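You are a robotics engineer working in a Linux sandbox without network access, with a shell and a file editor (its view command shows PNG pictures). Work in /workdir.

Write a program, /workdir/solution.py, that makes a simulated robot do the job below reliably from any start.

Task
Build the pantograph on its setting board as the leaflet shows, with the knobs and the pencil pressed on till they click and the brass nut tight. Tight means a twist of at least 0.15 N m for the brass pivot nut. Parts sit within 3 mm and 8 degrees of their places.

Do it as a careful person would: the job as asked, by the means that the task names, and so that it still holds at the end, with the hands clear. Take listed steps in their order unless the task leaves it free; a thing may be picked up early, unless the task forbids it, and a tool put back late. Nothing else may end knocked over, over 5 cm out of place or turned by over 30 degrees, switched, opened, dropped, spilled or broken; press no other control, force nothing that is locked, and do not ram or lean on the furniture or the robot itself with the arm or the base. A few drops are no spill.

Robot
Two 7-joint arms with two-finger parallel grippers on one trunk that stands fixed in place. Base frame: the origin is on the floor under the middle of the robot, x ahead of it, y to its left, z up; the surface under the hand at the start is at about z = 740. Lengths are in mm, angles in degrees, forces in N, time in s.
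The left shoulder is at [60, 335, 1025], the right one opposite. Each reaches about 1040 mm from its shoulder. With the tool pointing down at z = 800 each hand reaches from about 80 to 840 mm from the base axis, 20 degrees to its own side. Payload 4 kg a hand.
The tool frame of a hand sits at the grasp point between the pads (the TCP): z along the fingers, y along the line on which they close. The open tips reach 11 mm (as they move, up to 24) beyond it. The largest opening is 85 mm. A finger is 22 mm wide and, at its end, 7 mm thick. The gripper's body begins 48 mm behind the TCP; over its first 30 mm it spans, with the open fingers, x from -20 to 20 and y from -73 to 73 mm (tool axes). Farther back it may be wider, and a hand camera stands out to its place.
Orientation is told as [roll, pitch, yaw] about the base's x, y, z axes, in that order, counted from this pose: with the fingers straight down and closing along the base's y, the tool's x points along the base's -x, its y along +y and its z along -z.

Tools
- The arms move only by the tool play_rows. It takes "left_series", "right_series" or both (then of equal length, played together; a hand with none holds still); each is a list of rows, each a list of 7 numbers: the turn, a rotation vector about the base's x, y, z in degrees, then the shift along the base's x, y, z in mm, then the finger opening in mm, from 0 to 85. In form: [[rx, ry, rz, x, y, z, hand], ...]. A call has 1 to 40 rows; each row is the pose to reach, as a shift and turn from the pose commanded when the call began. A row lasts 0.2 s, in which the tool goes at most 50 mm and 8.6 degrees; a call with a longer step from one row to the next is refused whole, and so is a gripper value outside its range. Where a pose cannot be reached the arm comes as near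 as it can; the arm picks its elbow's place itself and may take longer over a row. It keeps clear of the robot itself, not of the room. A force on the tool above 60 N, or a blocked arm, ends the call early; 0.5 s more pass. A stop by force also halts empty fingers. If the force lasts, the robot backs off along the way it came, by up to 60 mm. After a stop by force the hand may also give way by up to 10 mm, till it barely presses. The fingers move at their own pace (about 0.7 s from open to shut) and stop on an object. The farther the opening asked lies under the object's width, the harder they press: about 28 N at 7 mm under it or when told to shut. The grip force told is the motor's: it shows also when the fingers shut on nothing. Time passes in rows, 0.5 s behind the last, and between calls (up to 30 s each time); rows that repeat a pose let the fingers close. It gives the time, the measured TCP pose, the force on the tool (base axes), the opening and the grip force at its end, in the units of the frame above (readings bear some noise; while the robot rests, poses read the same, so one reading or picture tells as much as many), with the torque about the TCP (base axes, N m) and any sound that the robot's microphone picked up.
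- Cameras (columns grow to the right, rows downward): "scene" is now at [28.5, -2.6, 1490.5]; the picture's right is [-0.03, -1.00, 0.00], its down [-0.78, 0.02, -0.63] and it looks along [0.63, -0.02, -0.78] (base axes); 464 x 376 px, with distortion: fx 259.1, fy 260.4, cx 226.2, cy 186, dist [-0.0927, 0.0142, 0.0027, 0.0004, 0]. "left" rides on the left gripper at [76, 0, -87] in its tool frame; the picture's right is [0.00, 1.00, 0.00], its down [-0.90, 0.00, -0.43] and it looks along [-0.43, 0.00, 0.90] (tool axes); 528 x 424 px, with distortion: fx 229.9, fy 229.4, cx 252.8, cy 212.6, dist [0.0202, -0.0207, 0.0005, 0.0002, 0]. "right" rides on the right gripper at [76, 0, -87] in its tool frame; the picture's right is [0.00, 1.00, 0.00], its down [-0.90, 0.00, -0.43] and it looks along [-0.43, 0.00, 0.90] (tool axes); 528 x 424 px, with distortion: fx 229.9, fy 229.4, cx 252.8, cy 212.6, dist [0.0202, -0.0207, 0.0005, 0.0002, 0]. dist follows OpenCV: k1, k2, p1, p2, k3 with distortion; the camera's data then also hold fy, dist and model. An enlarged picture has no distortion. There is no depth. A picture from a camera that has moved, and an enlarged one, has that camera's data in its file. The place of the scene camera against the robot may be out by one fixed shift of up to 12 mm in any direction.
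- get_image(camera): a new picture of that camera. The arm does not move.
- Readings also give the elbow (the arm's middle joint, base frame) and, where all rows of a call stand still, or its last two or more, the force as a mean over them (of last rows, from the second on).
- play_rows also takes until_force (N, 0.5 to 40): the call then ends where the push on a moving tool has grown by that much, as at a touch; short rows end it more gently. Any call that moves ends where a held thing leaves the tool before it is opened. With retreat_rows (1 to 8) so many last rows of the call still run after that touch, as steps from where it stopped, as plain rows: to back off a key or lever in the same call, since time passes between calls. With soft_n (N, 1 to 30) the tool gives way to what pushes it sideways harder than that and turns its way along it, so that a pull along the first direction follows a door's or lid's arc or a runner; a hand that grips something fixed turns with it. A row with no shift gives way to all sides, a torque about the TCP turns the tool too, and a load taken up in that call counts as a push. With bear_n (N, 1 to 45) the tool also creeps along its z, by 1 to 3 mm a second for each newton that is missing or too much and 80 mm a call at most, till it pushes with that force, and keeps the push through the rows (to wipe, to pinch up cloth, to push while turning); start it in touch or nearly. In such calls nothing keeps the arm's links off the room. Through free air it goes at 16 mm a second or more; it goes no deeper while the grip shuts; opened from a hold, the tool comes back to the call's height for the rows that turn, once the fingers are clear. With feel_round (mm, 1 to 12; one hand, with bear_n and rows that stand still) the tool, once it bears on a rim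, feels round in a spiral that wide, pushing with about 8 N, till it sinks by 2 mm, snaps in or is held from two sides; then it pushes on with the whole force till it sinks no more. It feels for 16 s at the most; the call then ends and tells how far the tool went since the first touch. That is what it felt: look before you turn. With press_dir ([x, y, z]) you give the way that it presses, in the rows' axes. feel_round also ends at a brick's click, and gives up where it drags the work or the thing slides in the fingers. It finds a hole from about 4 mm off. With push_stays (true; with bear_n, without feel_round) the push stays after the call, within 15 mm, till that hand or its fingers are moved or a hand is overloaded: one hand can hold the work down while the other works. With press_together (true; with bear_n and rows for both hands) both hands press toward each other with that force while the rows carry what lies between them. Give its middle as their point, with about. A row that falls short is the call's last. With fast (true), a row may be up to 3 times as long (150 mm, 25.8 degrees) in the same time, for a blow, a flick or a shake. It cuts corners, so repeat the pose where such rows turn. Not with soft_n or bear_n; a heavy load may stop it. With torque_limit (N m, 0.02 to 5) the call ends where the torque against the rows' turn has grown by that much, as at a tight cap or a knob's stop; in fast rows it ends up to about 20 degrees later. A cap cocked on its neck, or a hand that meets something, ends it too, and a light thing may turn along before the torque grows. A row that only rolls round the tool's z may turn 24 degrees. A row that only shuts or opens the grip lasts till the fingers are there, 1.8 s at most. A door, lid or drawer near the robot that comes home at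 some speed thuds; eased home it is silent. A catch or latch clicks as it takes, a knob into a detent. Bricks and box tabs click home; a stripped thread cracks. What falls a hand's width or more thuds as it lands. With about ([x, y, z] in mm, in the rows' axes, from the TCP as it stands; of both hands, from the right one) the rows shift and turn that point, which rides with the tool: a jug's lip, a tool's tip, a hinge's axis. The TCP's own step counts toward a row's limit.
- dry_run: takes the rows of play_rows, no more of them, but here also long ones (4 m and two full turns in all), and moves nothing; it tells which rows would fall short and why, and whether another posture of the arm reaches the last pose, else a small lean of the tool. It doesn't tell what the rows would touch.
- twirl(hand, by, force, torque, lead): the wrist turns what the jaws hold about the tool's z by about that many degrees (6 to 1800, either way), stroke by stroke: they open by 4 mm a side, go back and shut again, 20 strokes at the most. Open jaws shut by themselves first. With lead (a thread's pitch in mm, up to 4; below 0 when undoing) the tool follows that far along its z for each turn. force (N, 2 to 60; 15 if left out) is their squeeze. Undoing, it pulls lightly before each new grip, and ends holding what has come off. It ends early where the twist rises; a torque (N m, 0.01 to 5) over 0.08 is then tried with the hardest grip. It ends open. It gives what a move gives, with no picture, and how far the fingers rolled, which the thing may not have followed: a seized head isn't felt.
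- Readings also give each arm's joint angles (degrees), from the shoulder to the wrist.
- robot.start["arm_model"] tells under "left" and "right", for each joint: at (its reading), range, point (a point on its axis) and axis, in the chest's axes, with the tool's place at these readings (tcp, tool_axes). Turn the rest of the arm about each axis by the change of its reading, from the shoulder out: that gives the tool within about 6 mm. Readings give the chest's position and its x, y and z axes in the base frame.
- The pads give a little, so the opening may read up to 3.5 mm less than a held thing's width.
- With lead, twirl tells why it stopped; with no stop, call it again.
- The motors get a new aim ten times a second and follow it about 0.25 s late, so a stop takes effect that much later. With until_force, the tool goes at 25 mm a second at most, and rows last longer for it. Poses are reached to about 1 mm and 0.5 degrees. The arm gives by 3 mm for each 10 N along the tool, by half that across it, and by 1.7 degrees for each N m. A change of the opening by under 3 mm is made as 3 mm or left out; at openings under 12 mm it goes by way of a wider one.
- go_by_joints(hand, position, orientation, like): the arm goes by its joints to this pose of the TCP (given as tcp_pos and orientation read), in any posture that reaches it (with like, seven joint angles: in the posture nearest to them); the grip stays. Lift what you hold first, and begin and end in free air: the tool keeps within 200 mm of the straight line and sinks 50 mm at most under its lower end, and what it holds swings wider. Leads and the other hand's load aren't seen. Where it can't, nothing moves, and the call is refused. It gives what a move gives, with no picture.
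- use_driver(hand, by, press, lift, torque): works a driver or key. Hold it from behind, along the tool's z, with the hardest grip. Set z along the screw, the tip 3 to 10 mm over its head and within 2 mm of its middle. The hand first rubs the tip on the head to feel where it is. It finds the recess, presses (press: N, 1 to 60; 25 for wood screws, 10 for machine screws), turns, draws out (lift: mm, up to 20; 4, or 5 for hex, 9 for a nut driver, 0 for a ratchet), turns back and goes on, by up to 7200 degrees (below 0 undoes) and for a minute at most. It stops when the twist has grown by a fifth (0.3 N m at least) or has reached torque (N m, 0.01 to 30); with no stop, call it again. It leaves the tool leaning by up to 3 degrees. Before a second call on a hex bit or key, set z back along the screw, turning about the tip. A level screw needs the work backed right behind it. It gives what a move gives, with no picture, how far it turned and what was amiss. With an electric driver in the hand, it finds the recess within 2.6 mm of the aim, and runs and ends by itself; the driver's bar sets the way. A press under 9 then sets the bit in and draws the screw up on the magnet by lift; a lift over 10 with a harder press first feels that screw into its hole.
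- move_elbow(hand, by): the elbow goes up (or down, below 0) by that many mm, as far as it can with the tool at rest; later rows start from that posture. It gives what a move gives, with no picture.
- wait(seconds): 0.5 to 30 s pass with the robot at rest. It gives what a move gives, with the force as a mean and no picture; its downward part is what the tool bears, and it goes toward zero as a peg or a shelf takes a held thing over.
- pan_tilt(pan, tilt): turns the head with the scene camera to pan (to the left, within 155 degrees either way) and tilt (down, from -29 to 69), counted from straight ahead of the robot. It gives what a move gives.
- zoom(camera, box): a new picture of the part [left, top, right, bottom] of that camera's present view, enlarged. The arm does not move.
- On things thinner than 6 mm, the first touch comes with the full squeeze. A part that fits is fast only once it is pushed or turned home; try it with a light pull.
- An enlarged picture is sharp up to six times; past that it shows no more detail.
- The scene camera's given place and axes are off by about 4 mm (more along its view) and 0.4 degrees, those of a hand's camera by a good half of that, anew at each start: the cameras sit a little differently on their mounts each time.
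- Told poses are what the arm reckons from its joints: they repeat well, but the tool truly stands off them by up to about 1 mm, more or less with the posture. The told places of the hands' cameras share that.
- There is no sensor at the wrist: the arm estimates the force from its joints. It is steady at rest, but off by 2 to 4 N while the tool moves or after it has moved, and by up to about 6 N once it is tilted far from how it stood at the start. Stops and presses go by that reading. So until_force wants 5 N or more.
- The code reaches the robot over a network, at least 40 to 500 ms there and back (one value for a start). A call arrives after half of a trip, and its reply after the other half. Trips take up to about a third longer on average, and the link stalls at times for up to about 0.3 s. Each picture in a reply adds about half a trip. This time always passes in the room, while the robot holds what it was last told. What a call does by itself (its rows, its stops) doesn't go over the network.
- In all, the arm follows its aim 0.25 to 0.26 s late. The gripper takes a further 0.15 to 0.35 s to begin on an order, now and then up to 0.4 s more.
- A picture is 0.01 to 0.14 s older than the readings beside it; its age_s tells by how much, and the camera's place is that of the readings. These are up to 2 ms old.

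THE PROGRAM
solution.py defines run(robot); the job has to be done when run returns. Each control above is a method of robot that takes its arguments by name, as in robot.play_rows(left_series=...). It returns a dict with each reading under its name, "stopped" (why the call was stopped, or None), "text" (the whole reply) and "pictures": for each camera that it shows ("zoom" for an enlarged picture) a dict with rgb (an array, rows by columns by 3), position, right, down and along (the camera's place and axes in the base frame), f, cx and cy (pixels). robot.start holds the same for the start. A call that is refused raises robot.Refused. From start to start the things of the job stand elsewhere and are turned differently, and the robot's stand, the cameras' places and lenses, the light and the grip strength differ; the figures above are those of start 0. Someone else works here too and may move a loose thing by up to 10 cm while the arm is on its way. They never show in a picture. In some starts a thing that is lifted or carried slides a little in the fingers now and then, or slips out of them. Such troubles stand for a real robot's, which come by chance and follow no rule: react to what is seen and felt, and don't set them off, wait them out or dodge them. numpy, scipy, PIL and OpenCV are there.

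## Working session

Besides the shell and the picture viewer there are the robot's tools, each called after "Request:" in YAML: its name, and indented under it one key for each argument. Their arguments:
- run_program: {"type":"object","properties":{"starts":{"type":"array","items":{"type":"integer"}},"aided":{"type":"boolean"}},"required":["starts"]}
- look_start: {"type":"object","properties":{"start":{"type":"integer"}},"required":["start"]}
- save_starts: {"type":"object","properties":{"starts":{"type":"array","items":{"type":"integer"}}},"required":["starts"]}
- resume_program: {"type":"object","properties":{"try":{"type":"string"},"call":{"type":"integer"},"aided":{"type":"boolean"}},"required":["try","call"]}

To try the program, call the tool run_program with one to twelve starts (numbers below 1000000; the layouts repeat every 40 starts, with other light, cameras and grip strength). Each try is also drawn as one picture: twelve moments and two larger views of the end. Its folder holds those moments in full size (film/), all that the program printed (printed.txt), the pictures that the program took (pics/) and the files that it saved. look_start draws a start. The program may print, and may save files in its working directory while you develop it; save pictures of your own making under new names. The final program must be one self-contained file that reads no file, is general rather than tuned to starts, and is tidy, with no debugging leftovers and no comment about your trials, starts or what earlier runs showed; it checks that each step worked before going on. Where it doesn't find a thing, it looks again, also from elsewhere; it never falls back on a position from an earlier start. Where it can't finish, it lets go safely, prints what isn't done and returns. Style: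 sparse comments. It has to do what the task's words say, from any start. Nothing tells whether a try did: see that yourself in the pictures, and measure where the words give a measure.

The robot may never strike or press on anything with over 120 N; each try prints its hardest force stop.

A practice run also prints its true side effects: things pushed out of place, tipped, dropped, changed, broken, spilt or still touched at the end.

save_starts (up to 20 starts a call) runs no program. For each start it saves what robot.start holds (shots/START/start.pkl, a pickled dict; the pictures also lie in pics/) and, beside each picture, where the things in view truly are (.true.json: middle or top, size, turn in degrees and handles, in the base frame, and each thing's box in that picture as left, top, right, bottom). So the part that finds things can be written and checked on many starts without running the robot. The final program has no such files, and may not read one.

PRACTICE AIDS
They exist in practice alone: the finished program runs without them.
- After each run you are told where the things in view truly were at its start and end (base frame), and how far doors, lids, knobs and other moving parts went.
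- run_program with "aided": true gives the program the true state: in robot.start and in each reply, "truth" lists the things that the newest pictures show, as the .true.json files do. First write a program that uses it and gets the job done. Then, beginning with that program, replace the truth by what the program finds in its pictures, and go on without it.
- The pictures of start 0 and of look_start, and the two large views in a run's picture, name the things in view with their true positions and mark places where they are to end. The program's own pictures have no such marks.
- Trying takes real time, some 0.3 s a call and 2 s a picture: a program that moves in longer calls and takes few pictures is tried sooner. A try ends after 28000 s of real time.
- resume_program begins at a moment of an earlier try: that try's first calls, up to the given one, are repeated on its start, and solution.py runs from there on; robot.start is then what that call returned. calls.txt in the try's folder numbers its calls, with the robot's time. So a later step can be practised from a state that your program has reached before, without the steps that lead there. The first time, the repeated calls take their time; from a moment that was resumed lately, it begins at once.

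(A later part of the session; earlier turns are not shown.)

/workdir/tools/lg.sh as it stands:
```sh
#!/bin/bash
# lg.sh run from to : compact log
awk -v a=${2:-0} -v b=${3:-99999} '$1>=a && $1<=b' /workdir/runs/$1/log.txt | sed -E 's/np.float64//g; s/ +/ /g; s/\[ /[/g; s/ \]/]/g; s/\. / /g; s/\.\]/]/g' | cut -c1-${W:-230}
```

```bash
cd /workdir; cat src/70_plan.py src/80_handle.py src/90_main.py
```

```text
Plan = collections.namedtuple("Plan", "price arm pick place target width opening")
SIDE = vec(0, 1, 0)
HOVER = 45.0


def slanted(slant):
    """Tool axes in a part's frame for both sides of the camera: closing along y, leaning from -z toward x."""
    axes = turn(SIDE, -slant) @ TOOL_DOWN
    return axes, axes @ turn(UP, 180)


@functools.lru_cache(maxsize=None)
def holds_of(shape):
    """All ways to hold a shape: tool poses in its frame, with their widths, slants and prices."""
    holds = []
    for (contact, radius, price), slant, offset in itertools.product(shape.grips, shape.slants, shape.offsets):
        tip, wider = tip_of(2 * radius), shape.skin[np.abs(shape.skin[:, 1]) > radius + 0.3]
        for axes, depth in itertools.product(slanted(slant), np.arange(-3, 11, 1.5)):
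            tool = frame(axes, contact.mean(0) + axes @ (offset, 0, depth - tip))
            pads, others = apply(inverse(tool), contact), apply(inverse(tool), wider)
            covered = np.clip(np.minimum(11 - np.abs(pads[:, 0]), tip - pads[:, 2]) / 4, 0, 1).sum()
            if covered > 7 and not np.any((np.abs(others[:, 0]) < 13) & (others[:, 2] < tip + 2)):
                hidden = behind_gripper(visible_edges(shape, inverse(tool), CAMERA_AT)[0], CAMERA_AT, 2 * radius)
                flaws = 45 / min(covered, 24) + abs(offset) / 5 + 8 * hidden.mean() ** 2
                holds.append((tool, 2.0 * radius, slant, price + flaws))
    return [np.array(column) for column in zip(*holds)]


def tool_prices(arm, ground, tools, widths):
    """The price of the arm's posture at each tool pose, and the least that the fingertips' room adds to it."""
    tilt = angle(tools[..., :3, 2], -UP)
    across = excess(arm.side * (arm.shoulder[1] - tools[..., 1, 3]), 480) / 60
    posture = np.where(tilt < 63, arm.strain(tools) + (tilt / 30) ** 2 + across, np.inf)
    corners = np.array([[(x, y * (w / 2 + 3), tip_of(w), 1) for x in (-11, 11) for y in (-1, 1)] for w in widths])
    heights = ground.over(corners @ np.swapaxes(tools, -1, -2)[..., :3], 1)
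    return posture, clearance_price(heights.min(-1))


def roomiest(ground, tools, posture, least, width):
    """The few cheapest of the tool poses, as (price, index, opening)."""
    found = []
    for i in np.argsort(posture + least)[:14]:
        if np.isfinite(posture[i] + least[i]) and len(found) < 4:
            price, opening = min((ground.squeeze(tools[i], (width, width + gap)) + extra, width + gap)
                                 for gap, extra in ((13, 0), (7, 1)))
            if np.isfinite(price):
                found.append((posture[i] + price, i, opening))
    return found


def carry_poses(arm, ground, part, pick, place, width):
    """The waypoints of a pick and place, from above the part on."""
    load = apply(inverse(pick) @ part.pose, part.shape.skin[::5])
    return [pick] + route(arm, ground, pick, place, width, load)


def reachable(arm, ground, part, pick, place, width):
    try:
        way = [shifted(pick, (HOVER + 15) * UP)] + carry_poses(arm, ground, part, pick, place, width)
    except Trouble:
        return False
    return arm.predict(way, arm.rest_joints(0)) is not None


def best_plan(arms, ground, part, targets, extras, slant_limit=180):
    """The cheapest way to take the part to one of the target poses, or None."""
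    tools, widths, slants, prices = holds_of(part.shape)
    allowed = np.abs(slants) <= slant_limit
    tools, widths, slants, prices = tools[allowed], widths[allowed], slants[allowed], prices[allowed]
    picks, places = (part.pose @ part.shape.spins)[:, None] @ tools, targets[:, None] @ tools
    queue = []
    for arm in arms:
        at_pick, at_place = tool_prices(arm, ground, picks, widths), tool_prices(arm, ground, places, widths)
        at_place = at_place[0] + extras[:, None], at_place[1]
        bounds = prices + sum(at_pick).min(0) + sum(at_place).min(0)
        queue += [(bounds[h], arm, h, at_pick, at_place) for h in np.flatnonzero(np.isfinite(bounds))]
    best, failed = None, set()
    for bound, arm, h, at_pick, at_place in sorted(queue, key=lambda entry: entry[0])[:400]:
        if best and bound > best.price - 0.2:
            break
        starts = roomiest(ground, picks[:, h], *(a[:, h] for a in at_pick), widths[h])
        ends = roomiest(ground, places[:, h], *(a[:, h] for a in at_place), widths[h]) if starts else []
        for (first, i, opening), (last, j, release) in sorted(itertools.product(starts, ends),
                                                             key=lambda pair: pair[0][0] + pair[1][0]):
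            price, key = prices[h] + first + last, (arm.name, tools[h, :3, 0].round(2).tobytes(), i, j)
            if key in failed or best and price >= best.price or len(failed) > 150:
                continue
            if reachable(arm, ground, part, picks[i, h], places[j, h], widths[h]):
                best = Plan(price, arm, picks[i, h], places[j, h], targets[j], widths[h], (opening, release))
            else:
                failed.add(key)
    return best


def resting_places(fitter, ground, part):
    """Poses to set a part down in, with prices that tell how well the fitting arm can take it on from there."""
    shape, spots = part.shape, []
    for at, room in ground.open_spots():
        if room > shape.reach + 5 or isinstance(shape, Bar) and room > 30:
            ease = fitter.strain(frame(tool_axes(fitter.easy_yaw(at)), at + 35 * UP))
            spots.append((min(ease, 9) + np.linalg.norm(at - part.at) / 250 + excess(45, room) / 8, at))
    chosen = []
    for price, at in sorted(spots, key=lambda spot: spot[0]):
        if len(chosen) < 5 and all(np.linalg.norm(at - other) > 80 for _, other in chosen):
            chosen.append((price, at))
    squat = shape.half < shape.reach * 0.7
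    stances = [(0, 0), (15, 0.5), (28, 1.2), (90, 6), (104, 7)] if squat else [(0, 9 * (part.tilt > 45)), (90, 3)]
    poses, prices = [], []
    for (price, at), (tilt, extra), spin in itertools.product(chosen, stances, TURNS):
        pose = spin @ frame(turn(SIDE, tilt))
        pose[:3, 3] = at - apply(pose, shape.skin)[:, 2].min() * UP
        if tilt >= 90:
            extra += min(9, fitter.strain(pose @ frame(slanted(45)[1]))) + 6 * part.moves * (part.tilt < 135)
        if angle(pose[:3, 2], part.pose[:3, 2]) > 35 or np.linalg.norm(pose[:3, 3] - part.at) > 40:
            poses += [pose, shifted(pose, 3 * UP)]
            prices += [price + extra, price + extra + 1.2]
    return np.array(poses), np.array(prices)


TURNS = [level_pose(0, 0, 0, yaw) for yaw in range(0, 360, 30)]


class Lost(Trouble):
    """A part is not where it was thought to be."""


def outline_points(shape, pose, margin):
    points = apply(pose, shape.skin[::7])
    return np.vstack([points + step for step in around(np.zeros(3), margin)])


def pick(cell, part, plan):
    """Checks that the part is still there, and takes it."""
    arm, shape = plan.arm, part.shape
    onward = carry_poses(arm, cell.ground(part), part, plan.pick, plan.place, plan.width)
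    cell.go(arm, shifted(plan.pick, HOVER * UP), opening=max(plan.opening[0], 45), then=onward)
    view = arm.shoot(outline_points(shape, part.pose, 8))
    round_and_upright = isinstance(shape, Turned) and abs(part.tilt - 90) > 80
    seen = refine([view], shape, part.pose, freedom=LEVEL if round_and_upright else LEVEL_AND_YAW)
    score = match([view], shape, seen)
    note("hover", (seen - part.pose)[:3, 3], turn_of(seen[:3, :3] @ part.pose[:3, :3].T)[2], "score", score)  # DEV
    keep("hover", [view], shape=NAMES[shape], guess=part.pose, pose=seen, score=score)  # DEV
    if score < 0.3:
        raise Lost(f"the {NAMES[shape]} has moved")
    tool, part.pose = seen @ inverse(part.pose) @ plan.pick, seen
    near = shifted(tool, min(2 * shape.half, 30) * UP)
    arm.move(near, opening=plan.opening[0])
    if arm.feel(tool, 9)["stopped"] and (arm.pose - tool)[2, 3] > 2:
        raise Lost(f"the fingers met something at the {NAMES[shape]}")
    if np.linalg.norm((arm.pose - tool)[:3, 3]) > 1.2:
        arm.move(tool)
    note("  at pick", (arm.pose - tool)[:3, 3], arm.force)  # DEV
    arm.fingers(0)
    note("  closed", arm.width, arm.read("grip_force"), (arm.pose - tool)[:3, 3], arm.force)  # DEV
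    if not plan.width - 4.5 < arm.width < plan.width + 2:
        raise Lost(f"the fingers did not get the {NAMES[shape]}")
    cell.held, cell.grip = part, centred(inverse(arm.pose) @ part.pose)
    if part.tilt > 20: keep("closed", [arm.shoot(around(part.at, 35))], shape=NAMES[shape], pose=arm.pose @ cell.grip)  # DEV


def centred(grip):
    """The pose in the tool frame that the closing fingers push a part to."""
    across = unit(grip[:3, 1] * (0, 1, 0))
    along = unit(grip[:3, 2] * (1, 0, 1))
    return frame(np.column_stack([cross(across, along), across, along]), grip[:3, 3] * (1, 0, 1))


def sight_in_hand(cell, view):
    """Measures how the held part sits between the fingers."""
    shape, tool = cell.held.shape, cell.working.pose
    guess, axes = tool @ cell.grip, tool[:3, :3]
    turns = axes[:, 1:] if isinstance(shape, Bar) else axes[:, 1:2]
    freedom = np.block([[axes, np.zeros(turns.shape)], [np.zeros((3, 3)), turns]])

    def fit(start):
        pose = refine([view], shape, start, (1.2, 0.9, 0.6, 0.4, 0.3, 0.2, 0.2, 0.2), freedom)
        return match([view], shape, pose, 0.2), pose

    score, pose = fit(guess)
    slides = box_of_shifts(12, 0, 12) @ axes.T
    swings = [turn(axes[:, 1], a) @ guess[:3, :3] for a in np.arange(-8, 8.1) * min(5, 100 / shape.reach)]
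    others = [fit(start) for _, start in coarse_search([view], shape, pose[:3, 3], swings, slides)[:6]]
    note("in hand", (pose - guess)[:3, 3] @ axes, (turn_of(pose[:3, :3] @ guess[:3, :3].T) @ axes)[1], "score", score, np.array([o[0] for o in others]), "width", cell.working.width)  # DEV
    score, pose = max([(score + 0.08, pose)] + others, key=lambda option: option[0])
    if np.linalg.norm((pose - guess)[:3, 3]) > 2: note("  SLID", (pose - guess)[:3, 3] @ axes, (turn_of(pose[:3, :3] @ guess[:3, :3].T) @ axes)[1])  # DEV
    keep("hand", [view], shape=NAMES[shape], guess=guess, pose=pose, score=score)  # DEV
    if score < 0.3:
        raise Lost(f"the {NAMES[shape]} is not in the hand")
    cell.grip = inverse(tool) @ pose


def offset_of(view, marks):
    """How far the marks of a place show beside where they should be."""
    total, weights = np.zeros(3), 1.0
    for shape, pose in marks:
        seen = refine([view], shape, pose, (1.0, 0.7, 0.5, 0.3, 0.2, 0.2), LEVEL)
        score, shift = match([view], shape, seen, 0.2), (seen - pose)[:3, 3]
        note("  mark", shift, score, view.scale(pose[:3, 3]))  # DEV
        if score > 0.4 and np.linalg.norm(shift) < 2.5:
            weight = (score * view.scale(pose[:3, 3])) ** 2
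            total, weights = total + weight * shift, weights + weight
    return total / weights


def tool_for(cell, target, planned):
    """The tool pose, near the planned one, that brings the held part to the target."""
    if isinstance(cell.held.shape, Bar):
        return min(target @ cell.held.shape.spins @ inverse(cell.grip), key=lambda t: angle(t[:3, 0], planned[:3, 0]))
    axis = planned[:3, :3] @ cell.grip[:3, 2]
    axes = turn(cross(axis, target[:3, 2]), angle(axis, target[:3, 2])) @ planned[:3, :3]
    return frame(axes, target[:3, 3] - axes @ cell.grip[:3, 3])


def check_hold(cell, width):
    if cell.working.width < width - 4.5:
        raise Lost(f"the {NAMES[cell.held.shape]} has slipped out")


def let_go(cell, opening):
    arm, part = cell.working, cell.held
    part.pose = tidy_pose(part.shape, arm.pose @ cell.grip)
    arm.play([arm.pose])
    arm.fingers(opening)
    cell.held = None
    arm.move(shifted(arm.pose, HOVER * UP))


def set_down(cell, plan):
    arm, part = plan.arm, cell.held
    cell.go(arm, shifted(plan.place, 25 * UP))
    check_hold(cell, plan.width)
    sight_in_hand(cell, arm.shoot(outline_points(part.shape, arm.pose @ cell.grip, 10)))
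    tool = tool_for(cell, plan.target, plan.place)
    arm.move(shifted(tool, 5 * UP))
    arm.feel(shifted(tool, -0.3 * UP), 6, speed=2)
    note("set down", (arm.pose - tool)[:3, 3], arm.force)  # DEV
    let_go(cell, plan.opening[1])


def seat(cell, plan, step):
    """Lowers the held part into or onto its place, and returns how far it stays above it."""
    arm, part = plan.arm, cell.held
    aside = -16 * unit(plan.place[:3, 0] * (1, 1, 0)) * bool(step.marks)
    marks = [outline_points(shape, pose, 4) for shape, pose in step.marks]
    for attempt in range(4):
        cell.go(arm, shifted(plan.place, (step.travel + 18) * UP + aside))
        check_hold(cell, plan.width)
        view = arm.shoot(np.vstack([outline_points(part.shape, arm.pose @ cell.grip, 8)] + marks))
        sight_in_hand(cell, view)
        tool = tool_for(cell, shifted(plan.target, offset_of(view, step.marks)), plan.place)
        arm.move(shifted(tool, (step.travel + 10) * UP))
        arm.move(shifted(tool, (step.travel + 3) * UP))
        note("  above", (arm.pose - tool)[:3, 3], turn_of(arm.pose[:3, :3] @ tool[:3, :3].T), arm.force)  # DEV
        arm.feel(shifted(tool, -2 * UP), 8, speed=3)
        gap = (arm.pose - tool)[2, 3]
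        note("  felt", (arm.pose - tool)[:3, 3], arm.force)  # DEV
        if gap < step.travel - 2.5:
            for force in step.forces:
                reply = arm.feel(shifted(tool, -(2 + 0.35 * force) * UP), force, speed=2)
                gap = (arm.pose - tool)[2, 3]
                note("  pushed", force, (arm.pose - tool)[:3, 3], arm.force, reply["text"][:0])  # DEV
            return gap
        arm.move(shifted(tool, (step.travel + 10) * UP))
    raise Trouble(f"the {NAMES[part.shape]} does not go into its place")


def give_up(cell, plan):
    """Leaves the hand empty and clear after a failed move; a part that is still held goes back where it was."""
    arm = plan.arm
    if cell.held and arm.width > plan.width - 4.5:
        try:
            cell.go(arm, shifted(plan.pick, 25 * UP))
            arm.feel(plan.pick, 6, speed=2)
        except Trouble as why:
            note("give up:", why)  # DEV
            arm.feel(shifted(arm.pose, (TABLE - arm.pose[2, 3]) * UP), 6)
    cell.held = None
    arm.fingers(max(plan.opening))
    arm.move(shifted(arm.pose, 60 * UP))


def tighten(cell):
    arm = cell.working
    for _ in range(4):
        reply = cell.link.call("twirl", hand=arm.name, by=1080, force=20, torque=0.3, lead=1.0)
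        note("  twirl", arm.pose[:3, 3], reply["text"][:400])  # DEV
        if reply["stopped"]:
            break
    arm.aim, arm.opening = None, arm.width


Step = collections.namedtuple("Step", "name shape pose travel slant forces marks")
HOLE = Turned([(HOLE_RADIUS, 0), (HOLE_RADIUS, 0.01)])
SOCKET = Turned([(9, 0), (9, 12)], bores=[(3.9, 12)])


def standing(shape, at, bottom):
    return frame(at=at + (bottom + shape.half) * UP)


def spanning(start, end, bottom):
    return level_pose(*((start + end) / 2 + (bottom + 4) * UP), heading(end - start))


def pin(at, bottom):
    """What shows of the pin or screw at a joint above some height, as (shape, pose)."""
    height = (28 if at is PIVOT_AT else PIN_TOP) - bottom
    shape = Turned([(3, 0), (3, height - 1.5), (1.7, height)])
    return shape, standing(shape, at, bottom)


def leaflet_steps():
    joints = (("apex", APEX_AT), ("left", LEFT_AT), ("right", RIGHT_AT), ("tracer", TRACER_AT))
    steps = []
    for name, at in joints:
        shape = TRACER if name == "tracer" else GLIDE
        steps.append(Step(f"the {NAMES[shape]} in the {name} hole", shape, standing(shape, at, -13), 13, 45, (10,),
                          [(HOLE, frame(at=at))]))
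    for name, shape, start, end, bottom in (("the plain long bar", LONG_BAR, PIVOT_AT, APEX_AT, 12),
                                            ("the lower short bar", SHORT_BAR, TRACER_AT, RIGHT_AT, 12),
                                            ("the upper short bar", SHORT_BAR, TRACER_AT, LEFT_AT, 20),
                                            ("the pencil bar", PENCIL_BAR, PENCIL_AT, APEX_AT, 20)):
        steps.append(Step(name, shape, spanning(start, end, bottom), PIN_TOP - bottom, 30, (10,), []))
    for name, at in joints:
        steps.append(Step(f"the knob on the {name} pin", KNOB, standing(KNOB, at, 28), PIN_TOP - 28, 30, (15, 25, 35),
                          [pin(at, 28)]))
    steps.append(Step("the brass nut", NUT, standing(NUT, PIVOT_AT, 24), 4, 0, (), [pin(PIVOT_AT, 20)]))
    steps.append(Step("the pencil", PENCIL, standing(PENCIL, PENCIL_AT, -13), 53, 45, (15, 25, 35),
                      [(SOCKET, standing(SOCKET, PENCIL_AT, 28))]))
    return steps


def choose(cell, step):
    """The next move toward a step, as (part, plan, whether it mounts the part)."""
    loose = [part for part in cell.parts if part.shape is step.shape and not part.mounted]
    seats = step.pose @ step.shape.spins
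    options = []
    for part in loose:
        plan = best_plan(cell.arms, cell.ground(part), part, seats, np.zeros(len(seats)), step.slant)
        if plan:
            options.append((plan.price - 20 * part.moves, part, plan))
    if options and min(o[0] for o in options) < 17:
        return (*min(options, key=lambda option: option[0])[1:], True)
    part = min(loose, key=lambda p: p.tilt - 200 * p.moves)
    fitter = min(cell.arms, key=lambda arm: np.linalg.norm(arm.shoulder - step.pose[:3, 3]))
    if step.shape is not NUT:
        fitter = min(cell.arms, key=lambda arm: np.linalg.norm(arm.shoulder - part.at))
    ground = cell.ground(part)
    plan = best_plan(cell.arms, ground, part, *resting_places(fitter, ground, part))
    if plan:
        return part, plan, False
    if options:
        return (*min(options, key=lambda option: option[0])[1:], True)
    raise Trouble(f"the {NAMES[step.shape]} cannot be taken")


def advance(cell, step):
    if sum(part.shape is step.shape for part in cell.parts) < KIT[step.shape]:
        survey(cell, [step.shape])
    if not any(part.shape is step.shape and not part.mounted for part in cell.parts):
        raise Trouble(f"no {NAMES[step.shape]} was found")
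    part, plan, mounts = choose(cell, step)
    note("==", step.name, "mount" if mounts else "move", plan.arm.name, "price", plan.price, "part", part.at, part.tilt, "pick", tool_angles(plan.pick), "place", tool_angles(plan.place), "to", plan.target[:3, 3], angle(plan.target[:3, 2], UP), "w", plan.width, plan.opening, (inverse(part.pose) @ plan.pick)[:3, 3])  # DEV
    try:
        pick(cell, part, plan)
        if mounts:
            seat(cell, plan, step)
            if step.shape is NUT:
                tighten(cell)
            let_go(cell, plan.opening[1])
            part.pose, part.mounted = step.pose, True
            view = plan.arm.shoot(outline_points(part.shape, part.pose, 8))
            seen = refine([view], part.shape, part.pose)
            note("after", (seen - part.pose)[:3, 3], match([view], part.shape, seen), match([view], part.shape, part.pose))  # DEV
            keep("after", [view], shape=NAMES[part.shape], guess=part.pose, pose=seen)  # DEV
        else:
            set_down(cell, plan)
            part.moves += 1
            score, part.pose = examine(cell, part.shape, part.pose)
            if score < 0.3:
                raise Lost("it rolled away")
    except Trouble as why:
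        note("FAILED", why)  # DEV
        cell.parts.remove(part)
        give_up(cell, plan)
        raise
    return mounts


def run(robot):
    cell = Cell(robot)
    cell.calibrate()
    survey(cell, list(NAMES))
    for step in leaflet_steps():
        for attempt in range(6):
            try:
                if advance(cell, step):
                    break
            except Trouble as why:
                note("TROUBLE", why)  # DEV
                print(step.name, why)
        else:
            print("not done:", step.name)
            break
    cell.park()
```

```bash
cd /workdir; W=260 tools/lg.sh 012_start1 0 420
```

```text
 38.2 #16 cal right 24 [0.58 -2.33 -2.59 -0.23 0 0.4 -8.83 -5.25 -0.33 0.16] [645.84 42.23 772.33] 0.18
 38.2 #16 offset [0.3 1.29 0.32] [0.36 0.33 0.37] board [645.54 40.94 772.01]
 65.7 #28 cal left 20 [0.2 1.01 -3.65 -0.06 -0.1 -0.23 -8.16 -3.88 0.24 -0.05] [645.16 40.89 771.76] 0.08
 65.7 #28 offset [-0.09 0.61 0.84] [0.18 0.35 0.17] board [645.25 40.28 770.92]
 65.7 #28 cal scene 5 [-0.04 -4.38 3.74 0.14 -0.26 -0.27 0 0 -0 0] [645.16 40.89 771.76] 0.03
 81.1 #35 examine white glide [187.14 380.97 -20.76] -> [186.93 381.79 -21.01] tilt 89.97 score 0.61
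 86.9 #39 examine white glide [65.14 374.06 9.24] -> [64.88 374.9 9.72] tilt 0.0 score 0.7
 92.9 #43 examine short bar [-24.93 289.13 -7.76] -> [-25.06 289.87 -7.48] tilt 0.0 score 0.74
 97.8 #47 examine red tracer [-124.94 279.21 4.24] -> [-125.24 279.57 4.67] tilt 0.0 score 0.69
 104.1 #51 examine plain long bar [-24.98 224.13 -7.76] -> [-25.21 224.81 -7.7] tilt 0.0 score 0.64
 109.4 #55 examine white glide [-157.07 114.24 4.24] -> [-157.39 114.62 4.69] tilt 0.0 score 0.74
 121.5 #60 examine pencil bar [-25.33 -225.87 -7.76] -> [-24.51 -225.16 -8.22] tilt 0.0 score 0.68
 126.7 #64 examine short bar [-25.38 -290.87 -7.76] -> [-24.24 -290.42 -8.04] tilt 0.0 score 0.84
 131.5 #68 examine collared pencil [99.61 -300.96 29.24] -> [100.48 -303.72 45.79] tilt 168.77 score 0.32
 137.6 #72 examine pivot knob [-138.42 -340.78 -12.76] -> [-137.15 -340.95 -13.29] tilt 0.0 score 0.72
 143.8 #76 examine brass pivot nut [139.56 -357 -21.76] -> [140.59 -356.45 -22.78] tilt 31.32 score 0.62
 149.1 #80 examine pivot knob [119.53 -404.98 -12.76] -> [121.03 -404.35 -12.82] tilt 0.0 score 0.77
 154.5 #84 examine pivot knob [1.52 -413.89 -12.76] -> [3.07 -413.32 -13.16] tilt 0.0 score 0.78
 159.9 #88 examine pivot knob [80.52 -416.95 -12.76] -> [82.13 -416.19 -13.12] tilt 0.0 score 0.6
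 159.9 #88 == the white glide in the apex hole mount left price 6.15 part [64.88 374.9 9.72] 0.0 pick [0 15 180] place [0 15 150] to [99.7 0 11.1] 0.0 w 6.0 ((19.0), (19.0)) [-9.82 0 34.35]
 168.9 #91 hover [-0.14 -0.43 0] 0.0 score 0.75
 172.6 #93 at pick [0.24 0.81 -0.28] [-2.8 0.6 1]
 174.2 #94 closed 6.0 27.5 [0.34 0.81 0.22] [-2.8 0.7 1]
 178.0 #96 in hand [-0.39 0.63 1.35] 0.59 score 0.52 [0.42 0.42 0.35 0.34 0.42 0.37] width 6.0
 178.0 #96 mark [-0.26 -0.36 0] 0.82 7.03
 181.1 #98 above [-0.24 0.11 16.12] [0.11 0.18 -0.25] [-0.9 -1.1 0.7]
 183.3 #99 felt [0.06 -0.59 -0.78] [-1 0.4 3.6]
 184.8 #100 pushed 10 [0.06 -0.49 -0.78] [-2.9 1.3 6.8] 
 188.7 #104 after [0.05 -0.85 -0.16] 0.66 0.24
 188.7 #104 == the white glide in the left hole mount left price 3.91 part [-157.39 114.62 4.69] 0.0 pick [0 0 150] place [0 0 150] to [14.85 70 11.1] 0.0 w 22.0 ((35.0), (35.0)) [0 0 16.12]
 191.8 #106 hover [-0.02 0.16 0] 0.0 score 0.74
 195.5 #108 at pick [0.16 -0.53 0.77] [-0.3 -1.5 1.1]
 196.9 #109 closed 21.6 28.2 [-0.04 -0.43 0.47] [0.2 -1.5 1.4]
 199.9 #111 in hand [-0.56 0.43 0.83] 0.68 score 0.65 [0.64 0.65 0.48 0.42 0.42 0.21] width 21.6
 199.9 #111 mark [-0.58 -0.06 0] 0.9 5.38
 203.7 #113 above [0.38 0.06 15.47] [-0.14 -0.24 -0.05] [-2.4 0.1 0.1]
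 205.6 #114 > play_rows stopped in row 5 (left hand): touch 
 205.6 #114 felt [0.28 -0.44 10.67] [-1.2 0.4 1.4]
 208.8 #117 in hand [0.55 -0.14 -0.2] -0.06 score 0.66 [0.66 0.48 0.66 0.4 0.41 0.42] width 21.6
 208.8 #117 mark [-0.26 -0.37 0] 0.88 5.34
 211.7 #119 above [-0.06 0.3 15.46] [-0.15 -0.06 -0.04] [0.6 -0.1 0.3]
 213.8 #120 felt [-0.36 -0.1 -0.24] [-1.1 -1 3.7]
 215.2 #121 pushed 10 [0.14 -0.2 -0.24] [-3.8 0.2 10] 
 219.1 #125 after [-0.28 -0.34 -0.24] 0.72 0.42
 219.1 #125 == the white glide in the right hole move left price 10.79 part [186.93 381.79 -21.01] 89.97 pick [0 15.03 -179.47] place [0 15 -120] to [-50 80 10.98] 90.0 w 22.0 ((35.0), (35.0)) [-19.05 0 -10.2]
 223.4 #127 hover [-0.09 -0.41 0] 0.19 score 0.63
 227.8 #129 at pick [0.23 -0.27 -0.65] [-0.1 -0.5 1.8]
 229.4 #130 closed 21.6 28.8 [0.33 -0.17 -0.45] [-0 -0.3 1.8]
 233.9 #133 in hand [-0.36 0.43 -0.36] 0.14 score 0.62 [0.62 0.62 0.62 0.38 0.5 0.39] width 21.6
 237.1 #135 set down [-0.11 0.29 0.44] [-2.5 1.1 1.3]
 247.0 #142 examine white glide [-50.16 80.3 11.42] -> [-50.75 79.85 11.27] tilt 90.11 score 0.69
 247.0 #142 == the white glide in the right hole mount left price 11.23 part [-50.75 79.85 11.27] 90.11 pick [0 45.11 59.79] place [-0 -45 30] to [14.85 -70 11.1] 0.0 w 6.0 ((19.0), (19.0)) [-17.34 0 30.49]
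 252.4 #144 hover [0.28 -0.25 0] 0.08 score 0.76
 256.8 #146 at pick [0.29 0.16 -0.37] [1.4 -3.3 -0.8]
 258.4 #147 closed 6.0 27.4 [0.09 -0.14 0.03] [0.6 -3.2 -0.6]
 263.8 #150 in hand [-0.96 -0.5 0.9] 0.48 score 0.48 [0.41 0.41 0.42 0.45 0.39 0.17] width 6.0
 263.8 #150 mark [1.06 0.1 0] 0.95 4.99
 266.7 #152 above [-0.12 0.06 16.38] [-0.11 -0.08 0.01] [-3.9 1 3.4]
 268.9 #153 felt [0.58 -0.04 0.48] [-4.8 2 5.1]
 270.5 #154 pushed 10 [0.98 -0.04 0.28] [-7.1 3.31 10.1] 
 274.1 #158 after [0.47 -0.7 0.86] 0.56 0.18
 274.1 #158 == the red tracer in the tracer hole mount left price 3.97 part [-125.24 279.57 4.67] 0.0 pick [0 0 165] place [0 0 135] to [-70 0 11.1] 0.0 w 22.0 ((35.0), (35.0)) [0 0 16.12]
 280.1 #160 hover [-0.38 0.12 0] 0.0 score 0.83
 284.4 #162 at pick [0.09 -0.68 -0.21] [-0.6 -0.5 0.6]
 285.8 #163 closed 21.6 28.7 [0.19 -0.78 0.09] [-1 -0.4 0.8]
 289.5 #165 in hand [-0.08 -0.17 0.35] 0.81 score 0.68 [0.68 0.65 0.68 0.47 0.68 0.49] width 21.6
 289.5 #165 mark [-0.22 -0.19 0] 0.9 5.39
 292.6 #167 above [0.49 -0.03 16.72] [-0 0.14 0.06] [-0.9 0.7 1.3]
 294.8 #168 felt [0.49 0.07 0.32] [-1.8 0.6 4.5]
 296.2 #169 pushed 10 [0.59 0.07 0.22] [-3.3 1.6 9.2] 
 300.0 #173 after [-0.2 -0.4 -0.2] 0.82 0.42
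 300.0 #173 == the plain long bar mount left price 4.51 part [-25.21 224.81 -7.7] 0.0 pick [0 0 -179.99] place [0 0 140.48] to [14.85 70 16] 0.0 w 20.0 ((33.0), (33.0)) [-32 0 16.82]
 303.9 #175 hover [-0.21 -0.25 0] -0.02 score 0.77
 307.0 #177 at pick [0.35 0.3 -0.24] [-0.7 -1.4 1]
 308.4 #178 closed 20.1 29.0 [0.15 0.3 0.56] [-0.6 -0.9 0.9]
 311.2 #180 in hand [0.21 -0.32 0.18] -0.37 score 0.73 [0.73 0.73 0.73 0.73 0.73 0.73] width 20.1
 314.2 #182 above [0.35 0.25 26.63] [0.34 -0.06 0.21] [-0.2 -0.7 1.2]
 317.0 #183 felt [0.75 0.04 0.23] [-1.7 -0.7 4.7]
 318.5 #184 pushed 10 [0.65 0.04 0.23] [-2.8 0.3 10.2] 
 322.4 #188 after [0.57 -0.6 0.76] 0.69 0.57
 322.4 #188 == the lower short bar mount left price 2.75 part [-25.06 289.87 -7.48] 0.0 pick [0 0 -179.98] place [0 0 140.48] to [-27.57 -35 16] 0.0 w 20.0 ((33.0), (33.0)) [0 0 16.82]
 325.9 #190 hover [-0.16 -0.05 0] -0.01 score 0.72
 329.1 #192 at pick [-0.49 0.02 -0.06] [-0.5 0.3 1.7]
 330.7 #193 closed 20.1 28.4 [-0.39 -0.08 0.04] [-0.4 0.3 1.7]
 334.3 #195 in hand [0.47 -0.24 0.42] -0.07 score 0.67 [0.49 0.3 0.3 0.49 0.52 0.49] width 20.1
 337.3 #197 above [0.33 0.16 26.5] [-0.1 0.04 0.19] [0.1 -1.5 1.2]
 340.5 #198 felt [0.73 -0.24 0] [-0.1 -1.7 2.8]
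 341.9 #199 pushed 10 [0.93 -0.34 -0.1] [-1.7 -0.4 7.9] 
 346.1 #203 after [-0.21 -0.25 -0.68] 0.66 0.53
 346.1 #203 == the upper short bar mount right price 3.78 part [-24.24 -290.42 -8.04] 0.0 pick [0 10 179.99] place [0 10 -140.48] to [-27.57 35 24] 0.0 w 20.0 ((33.0), (33.0)) [-3.18 0 18.04]
 356.5 #207 hover [0.25 0.23 0] -0.0 score 0.79
 359.7 #209 at pick [-0.08 0.77 0.19] [-1.1 -0.2 -0.9]
 361.1 #210 closed 20.1 28.5 [-0.08 0.57 0.59] [-1 0.3 -0.4]
 364.7 #212 in hand [-0.71 -0.25 0.93] -0.91 score 0.7 [0.23 0.23 0.23 0.39 0.39 0.4] width 20.1
 367.8 #214 above [0.12 0.5 17.77] [-0.18 0.12 0.14] [-0.1 -0.5 0.9]
 369.9 #215 felt [0.02 -0 -0.43] [0.1 -0.1 2.9]
 371.4 #216 pushed 10 [0.12 0.1 -1.13] [-1.3 -1.6 7] 
 375.2 #220 after [0.62 0.54 -0.36] 0.67 0.49
 375.2 #220 == the pencil bar mount right price 5.17 part [-24.51 -225.16 -8.22] 0.0 pick [0 0 180] place [0 0 -140.48] to [14.85 -70 24] 0.0 w 20.0 ((33.0), (33.0)) [-32 0 16.82]
 379.6 #222 hover [0.18 -0.2 0] -0.02 score 0.84
 382.6 #224 at pick [-0.01 -0.05 0.59] [-0.4 -0.9 -0.6]
 384.0 #225 closed 20.1 28.8 [0.09 -0.15 0.29] [-0.9 -1 -0.3]
 386.8 #227 in hand [-0.26 -0.67 0.37] 0.6 score 0.7 [0.7 0.55 0.7 0.62 0.7 0.7] width 20.1
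 389.9 #229 above [0.64 -0.26 18.08] [-0.14 0.01 -0.13] [-0.3 -0.4 0]
 392.1 #230 felt [0.24 0.34 -0.32] [-1.2 -1.4 0.5]
 393.5 #231 pushed 10 [0.34 0.24 -1.02] [-1.59 -1.9 6.7] 
 397.1 #235 after [0.94 0.84 0.32] 0.73 0.55
 397.1 #235 == the knob on the apex pin mount right price 9.22 part [121.03 -404.35 -12.82] 0.0 pick [0 30 -150] place [0 30 -150] to [99.7 0 35] 0.0 w 18.0 ((31.0), (31.0)) [-3.92 -2.26 22.83]
 403.4 #238 hover [0.11 0.22 0] 0.0 score 0.75
 406.8 #240 at pick [0.64 0.16 0.18] [0.7 -1.4 -0.2]
 408.4 #241 closed 18.0 28.6 [0.64 0.06 0.28] [0.8 -1.4 -0.2]
 413.3 #243 in hand [-1.11 -0.32 0.31] -4.1 score 0.81 [0.81 0.4 0.81 0.4 0.81 0.36] width 18.0
 413.3 #243 mark [0.48 0.46 0] 0.64 8.27
 416.3 #245 above [0.13 0.26 9.54] [0.03 -0.21 0.4] [-0 0.5 0.3]
 418.1 #246 > play_rows stopped in row 4 (right hand): touch 
 418.1 #246 felt [1.13 0.37 7.04] [-0.8 -1.3 0.7]
```

View /workdir/runs/012_start1/film.png

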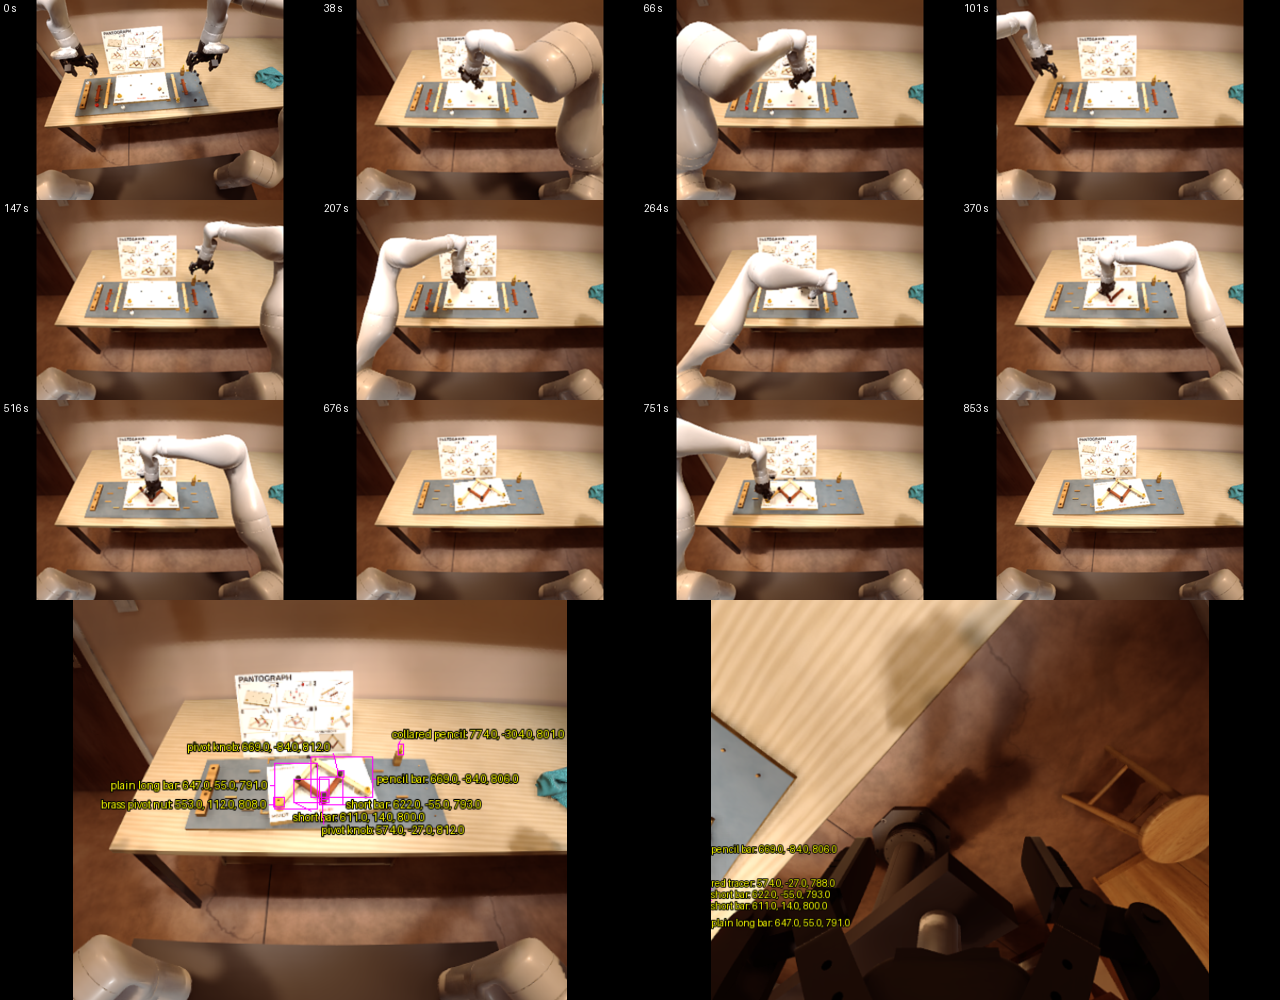

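```bash
cd /workdir; W=330 tools/lg.sh 012_start1 418 700
```

```text
 418.1 #246 > play_rows stopped in row 4 (right hand): touch 
 418.1 #246 felt [1.13 0.37 7.04] [-0.8 -1.3 0.7]
 420.9 #249 in hand [0.04 0.26 0.15] -0.16 score 0.8 [0.81 0.39 0.81 0.4 0.81 0.38] width 18.0
 420.9 #249 mark [0.71 0.26 0] 0.65 8.28
 423.9 #251 above [-0.01 -0.09 9.56] [0.19 -0.17 -0.19] [-1.2 0.1 0.2]
 425.8 #252 > play_rows stopped in row 4 (right hand): touch 
 425.8 #252 felt [0.39 0.41 5.96] [0 -0.1 1.5]
 428.6 #255 in hand [-0.23 -0.26 0.42] 0.16 score 0.81 [0.81 0.4 0.81 0.4 0.81 0.35] width 18.0
 428.6 #255 mark [0.7 0.45 0] 0.65 8.25
 431.6 #257 above [0.16 0.25 9.97] [-0.27 -0.03 -0.11] [-0.3 -0.7 0.6]
 433.2 #258 felt [-0.24 -0.25 0.67] [-3 -1.51 4.7]
 434.8 #259 pushed 15 [0.26 0.15 0.27] [-4.29 -2.71 9.7] 
 436.9 #260 pushed 25 [0.96 0.35 -0.03] [-4.39 -2.81 12.6] 
 439.4 #261 pushed 35 [1.46 0.85 -0.03] [-5.19 -3.11 15.2] 
 443.3 #265 after [0.08 -0.24 1.23] 0.87 0.82
 443.3 #265 == the knob on the left pin mount right price 8.84 part [82.13 -416.19 -13.12] 0.0 pick [0 15 -165] place [0 15 -135] to [14.85 70 35] 0.0 w 18.0 ((31.0), (31.0)) [1.74 0.47 23.19]
 449.7 #268 hover [-0.02 0 0] 0.0 score 0.79
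 452.9 #270 at pick [-0.26 -0.2 -0.28] [-0.4 -0 -0.3]
 454.3 #271 closed 18.0 28.8 [-0.26 -0.1 0.12] [-0.1 -0.1 -0.6]
 459.2 #273 in hand [-0.04 -0.72 -0.26] 0.54 score 0.78 [0.78 0.78 0.77 0.59 0.33 0.53] width 18.0
 459.2 #273 mark [-0.47 -0.44 0] 0.67 8.41
 462.4 #275 above [0.26 -0.07 10.54] [0.1 -0.24 -0.07] [-0.6 -0.5 -0.7]
 464.2 #276 felt [0.56 0.63 1.64] [-1.09 -1.9 3.9]
 466.1 #277 pushed 15 [0.96 1.03 1.64] [-2.39 -3.31 9.5] 
 468.4 #278 pushed 25 [0.76 1.03 1.44] [-2.99 -3.71 12.8] 
 471.0 #279 > play_rows {'heard': 'snap'}
 471.0 #279 pushed 35 [0.86 1.23 0.34] [-4.29 -3.81 14.8] 
 475.0 #283 after [0.18 0.55 0.23] 0.82 0.53
 475.0 #283 == the knob on the right pin mount right price 6.91 part [-137.15 -340.95 -13.29] 0.0 pick [0 0 -165] place [0 0 -150] to [14.85 -70 35] 0.0 w 18.0 ((31.0), (31.0)) [0 0 21.9]
 479.5 #285 hover [0.06 -0.01 0] 0.0 score 0.81
 482.9 #287 at pick [0.47 -0.15 -0.22] [1.1 -0.4 1.6]
 484.3 #288 closed 18.0 29.2 [0.47 -0.05 -0.02] [1.1 -0.3 1.5]
 487.6 #290 in hand [-0.25 0.08 -0.17] 0.29 score 0.73 [0.73 0.73 0.73 0.5 0.45 0.29] width 18.0
 487.6 #290 mark [0.01 -0.81 0] 0.7 7.6
 490.5 #292 above [0.04 -0.49 10.39] [0.18 -0.12 -0.15] [0.1 -0.3 -0.6]
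 492.4 #293 felt [0.73 -0.08 1.29] [-2 -1.31 4.4]
 494.2 #294 pushed 15 [0.93 0.22 1.09] [-3.39 -2.31 10.6] 
 496.2 #295 pushed 25 [1.53 0.72 1.29] [-5.09 -3.61 16.1] 
 498.9 #296 > play_rows {'heard': 'snap'}
 498.9 #296 pushed 35 [1.73 0.92 -0.01] [-4.49 -2.81 16.6] 
 502.7 #300 after [1.12 0.56 0.8] 0.87 0.47
 502.7 #300 == the knob on the tracer pin mount right price 5.63 part [3.07 -413.32 -13.16] 0.0 pick [0 0 180] place [0 0 -135] to [-70 0 35] 0.0 w 18.0 ((31.0), (31.0)) [0 0 21.9]
 506.6 #302 hover [0.07 -0.13 0] 0.0 score 0.78
 509.9 #304 at pick [-0.06 0.42 -0.25] [-1 0.4 -0.5]
 511.3 #305 closed 18.0 28.8 [0.34 0.22 -0.55] [-0.6 1.3 -0.1]
 515.8 #307 in hand [0.02 -0.24 0.16] 0.38 score 0.69 [0.69 0.69 0.69 0.69 0.42 0.3] width 18.0
 515.8 #307 mark [0.75 -0.14 0] 0.69 7.66
 519.5 #309 above [0.14 0.45 10.09] [-0.08 0.23 -0.05] [0.89 2 0.1]
 521.4 #310 felt [-0.16 0.45 1.19] [-0.4 -0.3 2.4]
 523.2 #311 pushed 15 [0.24 0.75 0.99] [-2.2 -1.21 9] 
 525.3 #312 > play_rows {'heard': 'snap'}
 525.3 #312 pushed 25 [0.24 0.45 -0.31] [-3.29 -3.11 13.3] 
 527.6 #313 pushed 35 [0.44 0.75 -0.31] [-4.19 -2.91 16.6] 
 531.7 #317 after [0.81 0.47 0.55] 0.81 0.5
 531.7 #317 == the brass nut move right price 21.66 part [140.59 -356.45 -22.78] 31.32 pick [-17.65 30.98 -161.11] place [0 32 -90] to [-70 -70 9.45] 28.0 w 28.0 ((41.0), (41.0)) [-13.28 -7.67 20.09]
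 539.3 #320 hover [-0.02 0.37 0] -2.04 score 0.78
 542.7 #322 at pick [0.09 -0.32 0.01] [0.4 -1.5 -0.2]
 544.2 #323 closed 27.9 28.6 [0.19 -0.22 0.91] [0.1 -0.7 0]
 550.0 #326 in hand [-0.44 0.14 0.61] 0.8 score 0.71 [0.71 0.71 0.41 0.34 0.71 0.71] width 27.9
 553.2 #328 set down [0.3 0.07 -0.55] [-0.9 -1.7 -0.5]
 557.0 #331 reset [-13.7 58.6 -55.9 85.2 23.8 42 54.3]
 566.0 #336 examine brass pivot nut [-69.7 -69.89 8.91] -> [-69.24 -72.46 7] tilt 0.0 score 0.69
 566.0 #336 == the brass nut mount left price 3.41 part [-69.24 -72.46 7] 0.0 pick [0 0 135] place [0 0 150] to [-70 140 31] 0.0 w 28.0 ((41.0), (41.0)) [0 0 19.82]
 575.9 #339 hover [-0.54 0.51 0] 0.0 score 0.78
 579.3 #341 at pick [-0.53 0.22 -0.03] [-0.5 -1.4 1.6]
 580.7 #342 closed 27.6 29.3 [0.17 0.32 0.47] [-0.2 -1.8 1.2]
 583.7 #344 in hand [-0.12 0.39 -0.25] 0.53 score 0.64 [0.64 0.64 0.64 0.53 0.64 0.52] width 27.6
 583.7 #344 mark [0.12 0.03 0] 0.58 6.97
 586.8 #346 above [0.18 -0.49 6.95] [0.17 0.1 0.05] [-1.4 -1 0.5]
 588.3 #347 > play_rows stopped in row 3 (left hand): touch 
 588.3 #347 felt [0.18 -0.19 2.45] [-1.1 -1.3 1.1]
 590.7 #350 in hand [-0.22 -0.04 0.83] -0.58 score 0.68 [0.68 0.68 0.51 0.68 0.52 0.68] width 27.6
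 590.7 #350 mark [-0.43 -0.11 0] 0.65 7.03
 593.8 #352 above [-0.78 -0.12 7.42] [0.03 0.05 0.05] [-0.6 1 0.5]
 595.4 #353 felt [-0.18 0.18 1.72] [-1 1 6.4]
 598.2 #356 in hand [0.38 0.1 -0.17] -0.98 score 0.63 [0.63 0.63 0.63 0.63 0.63 0.57] width 27.6
 598.2 #356 mark [0.45 0.27 0] 0.1 7.29
 601.3 #358 above [-0.4 3.82 8.79] [-0.07 0.08 -0.15] [-4.2 2.4 1.1]
 603.0 #359 > play_rows stopped in row 4 (left hand): touch 
 603.0 #359 felt [0.5 3.42 8.69] [1.3 -3 -1.9]
 604.2 #360 FAILED the left arm fell short
 606.4 #361 > play_rows stopped in row 7 (left hand): the held thing left the tool 
 606.4 #361 give up: the left arm was stopped: stopped in row 7 (left hand): the held thing left the tool; the commanded pose is now the measured one
 610.1 #362 > play_rows stopped in row 14 (left hand): touch 
 613.2 #364 TROUBLE the left arm fell short
 624.0 #370 examine brass pivot nut [-88.1 68.18 36.24] -> [-88.85 68.2 36.59] tilt 0.0 score 0.7
 624.0 #370 == the brass nut mount left price 2.72 part [-88.85 68.2 36.59] 0.0 pick [0 0 150] place [0 0 150] to [-70 140 31] 0.0 w 28.0 ((41.0), (41.0)) [0 0 16.82]
 627.2 #372 hover [0.14 -0.17 0] 0.0 score 0.74
 630.5 #374 at pick [-0.48 0.17 -0.43] [-0.2 0.9 -0.2]
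 632.1 #375 closed 27.3 28.7 [-0.18 0.57 -0.23] [0.2 2.4 0.1]
 633.9 #377 in hand [0.28 0.35 0.39] -1.51 score 0.67 [0.67 0.67 0.67 0.67 0.18 0.67] width 26.7
 633.9 #377 mark [0.18 -0.13 0] 0.12 7.17
 637.0 #379 above [-0.09 0.59 10.42] [0.04 -0.12 0.16] [-3.4 2.3 -1]
 638.8 #380 > play_rows stopped in row 5 (left hand): touch 
 638.8 #380 felt [0.01 0.59 10.42] [-1 0.3 -5.2]
 641.6 #383 in hand [0.32 0.11 0.86] -1.28 score 0.63 [0.63 0.63 0.34 0.63 0.36 0.63] width 26.7
 641.6 #383 mark [-0.27 -0.1 0] 0.1 7.06
 644.7 #385 above [-0.3 1.42 9.41] [-0.17 0.1 0.14] [-3.6 1.8 -0.5]
 646.4 #386 > play_rows stopped in row 4 (left hand): touch 
 646.4 #386 felt [-0.3 1.32 9.41] [-1.9 -1.5 -4]
 649.4 #389 in hand [-0.3 0.53 -0.1] 0.49 score 0.59 [0.19 0.59 0.54 0.59 0.59 0.59] width 26.7
 649.4 #389 mark [-0.24 0.13 0] 0.09 7.05
 652.5 #391 above [0.83 -0.11 9.98] [-0.12 0.19 0.05] [-1.3 -0.2 -1.5]
 654.2 #392 > play_rows stopped in row 5 (left hand): touch 
 654.2 #392 felt [0.83 -0.21 9.98] [0.2 -1.3 -4]
 657.3 #395 in hand [0.36 -0.47 0.15] 0.32 score 0.64 [0.64 0.3 0.54 0.64 0.64 0.64] width 26.7
 657.3 #395 mark [-0.35 0.19 0] 0.11 7.08
 660.6 #397 above [0.6 0.46 9.73] [0.04 0.07 0.05] [-1.6 3.2 -1.6]
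 662.1 #398 > play_rows stopped in row 4 (left hand): touch 
 662.1 #398 felt [0.6 0.46 9.73] [-2.3 0.8 -4.1]
 663.3 #399 FAILED the brass pivot nut does not go into its place
 668.6 #401 > play_rows stopped in row 13 (left hand): touch 
 671.9 #403 TROUBLE the brass pivot nut does not go into its place
 682.7 #409 examine brass pivot nut [-89.1 68.18 36.24] -> [-89.28 68.99 36.51] tilt 0.0 score 0.75
 682.7 #409 == the brass nut mount left price 2.72 part [-89.28 68.99 36.51] 0.0 pick [0 0 150] place [0 0 150] to [-70 140 31] 0.0 w 28.0 ((41.0), (41.0)) [0 0 16.82]
 686.6 #411 hover [0.06 0.01 0] 0.0 score 0.74
 689.8 #413 at pick [0.22 -0.31 -0.05] [0.3 1.2 1.6]
 691.5 #414 closed 26.4 29.0 [0.42 -0.01 0.25] [0.3 2.2 2]
 693.3 #416 in hand [0.01 0.41 0.68] -1.99 score 0.69 [0.69 0.69 0.69 0.46 0.69 0.33] width 26.4
 693.3 #416 mark [-0.46 0.3 0] 0.13 6.9
 696.5 #418 above [0.88 1.79 9.83] [-0.24 -0.22 0.15] [-0.6 2.3 -4.4]
 698.1 #419 > play_rows stopped in row 4 (left hand): touch 
 698.1 #419 felt [0.88 1.89 9.83] [-1.1 -1 -6.4]
```

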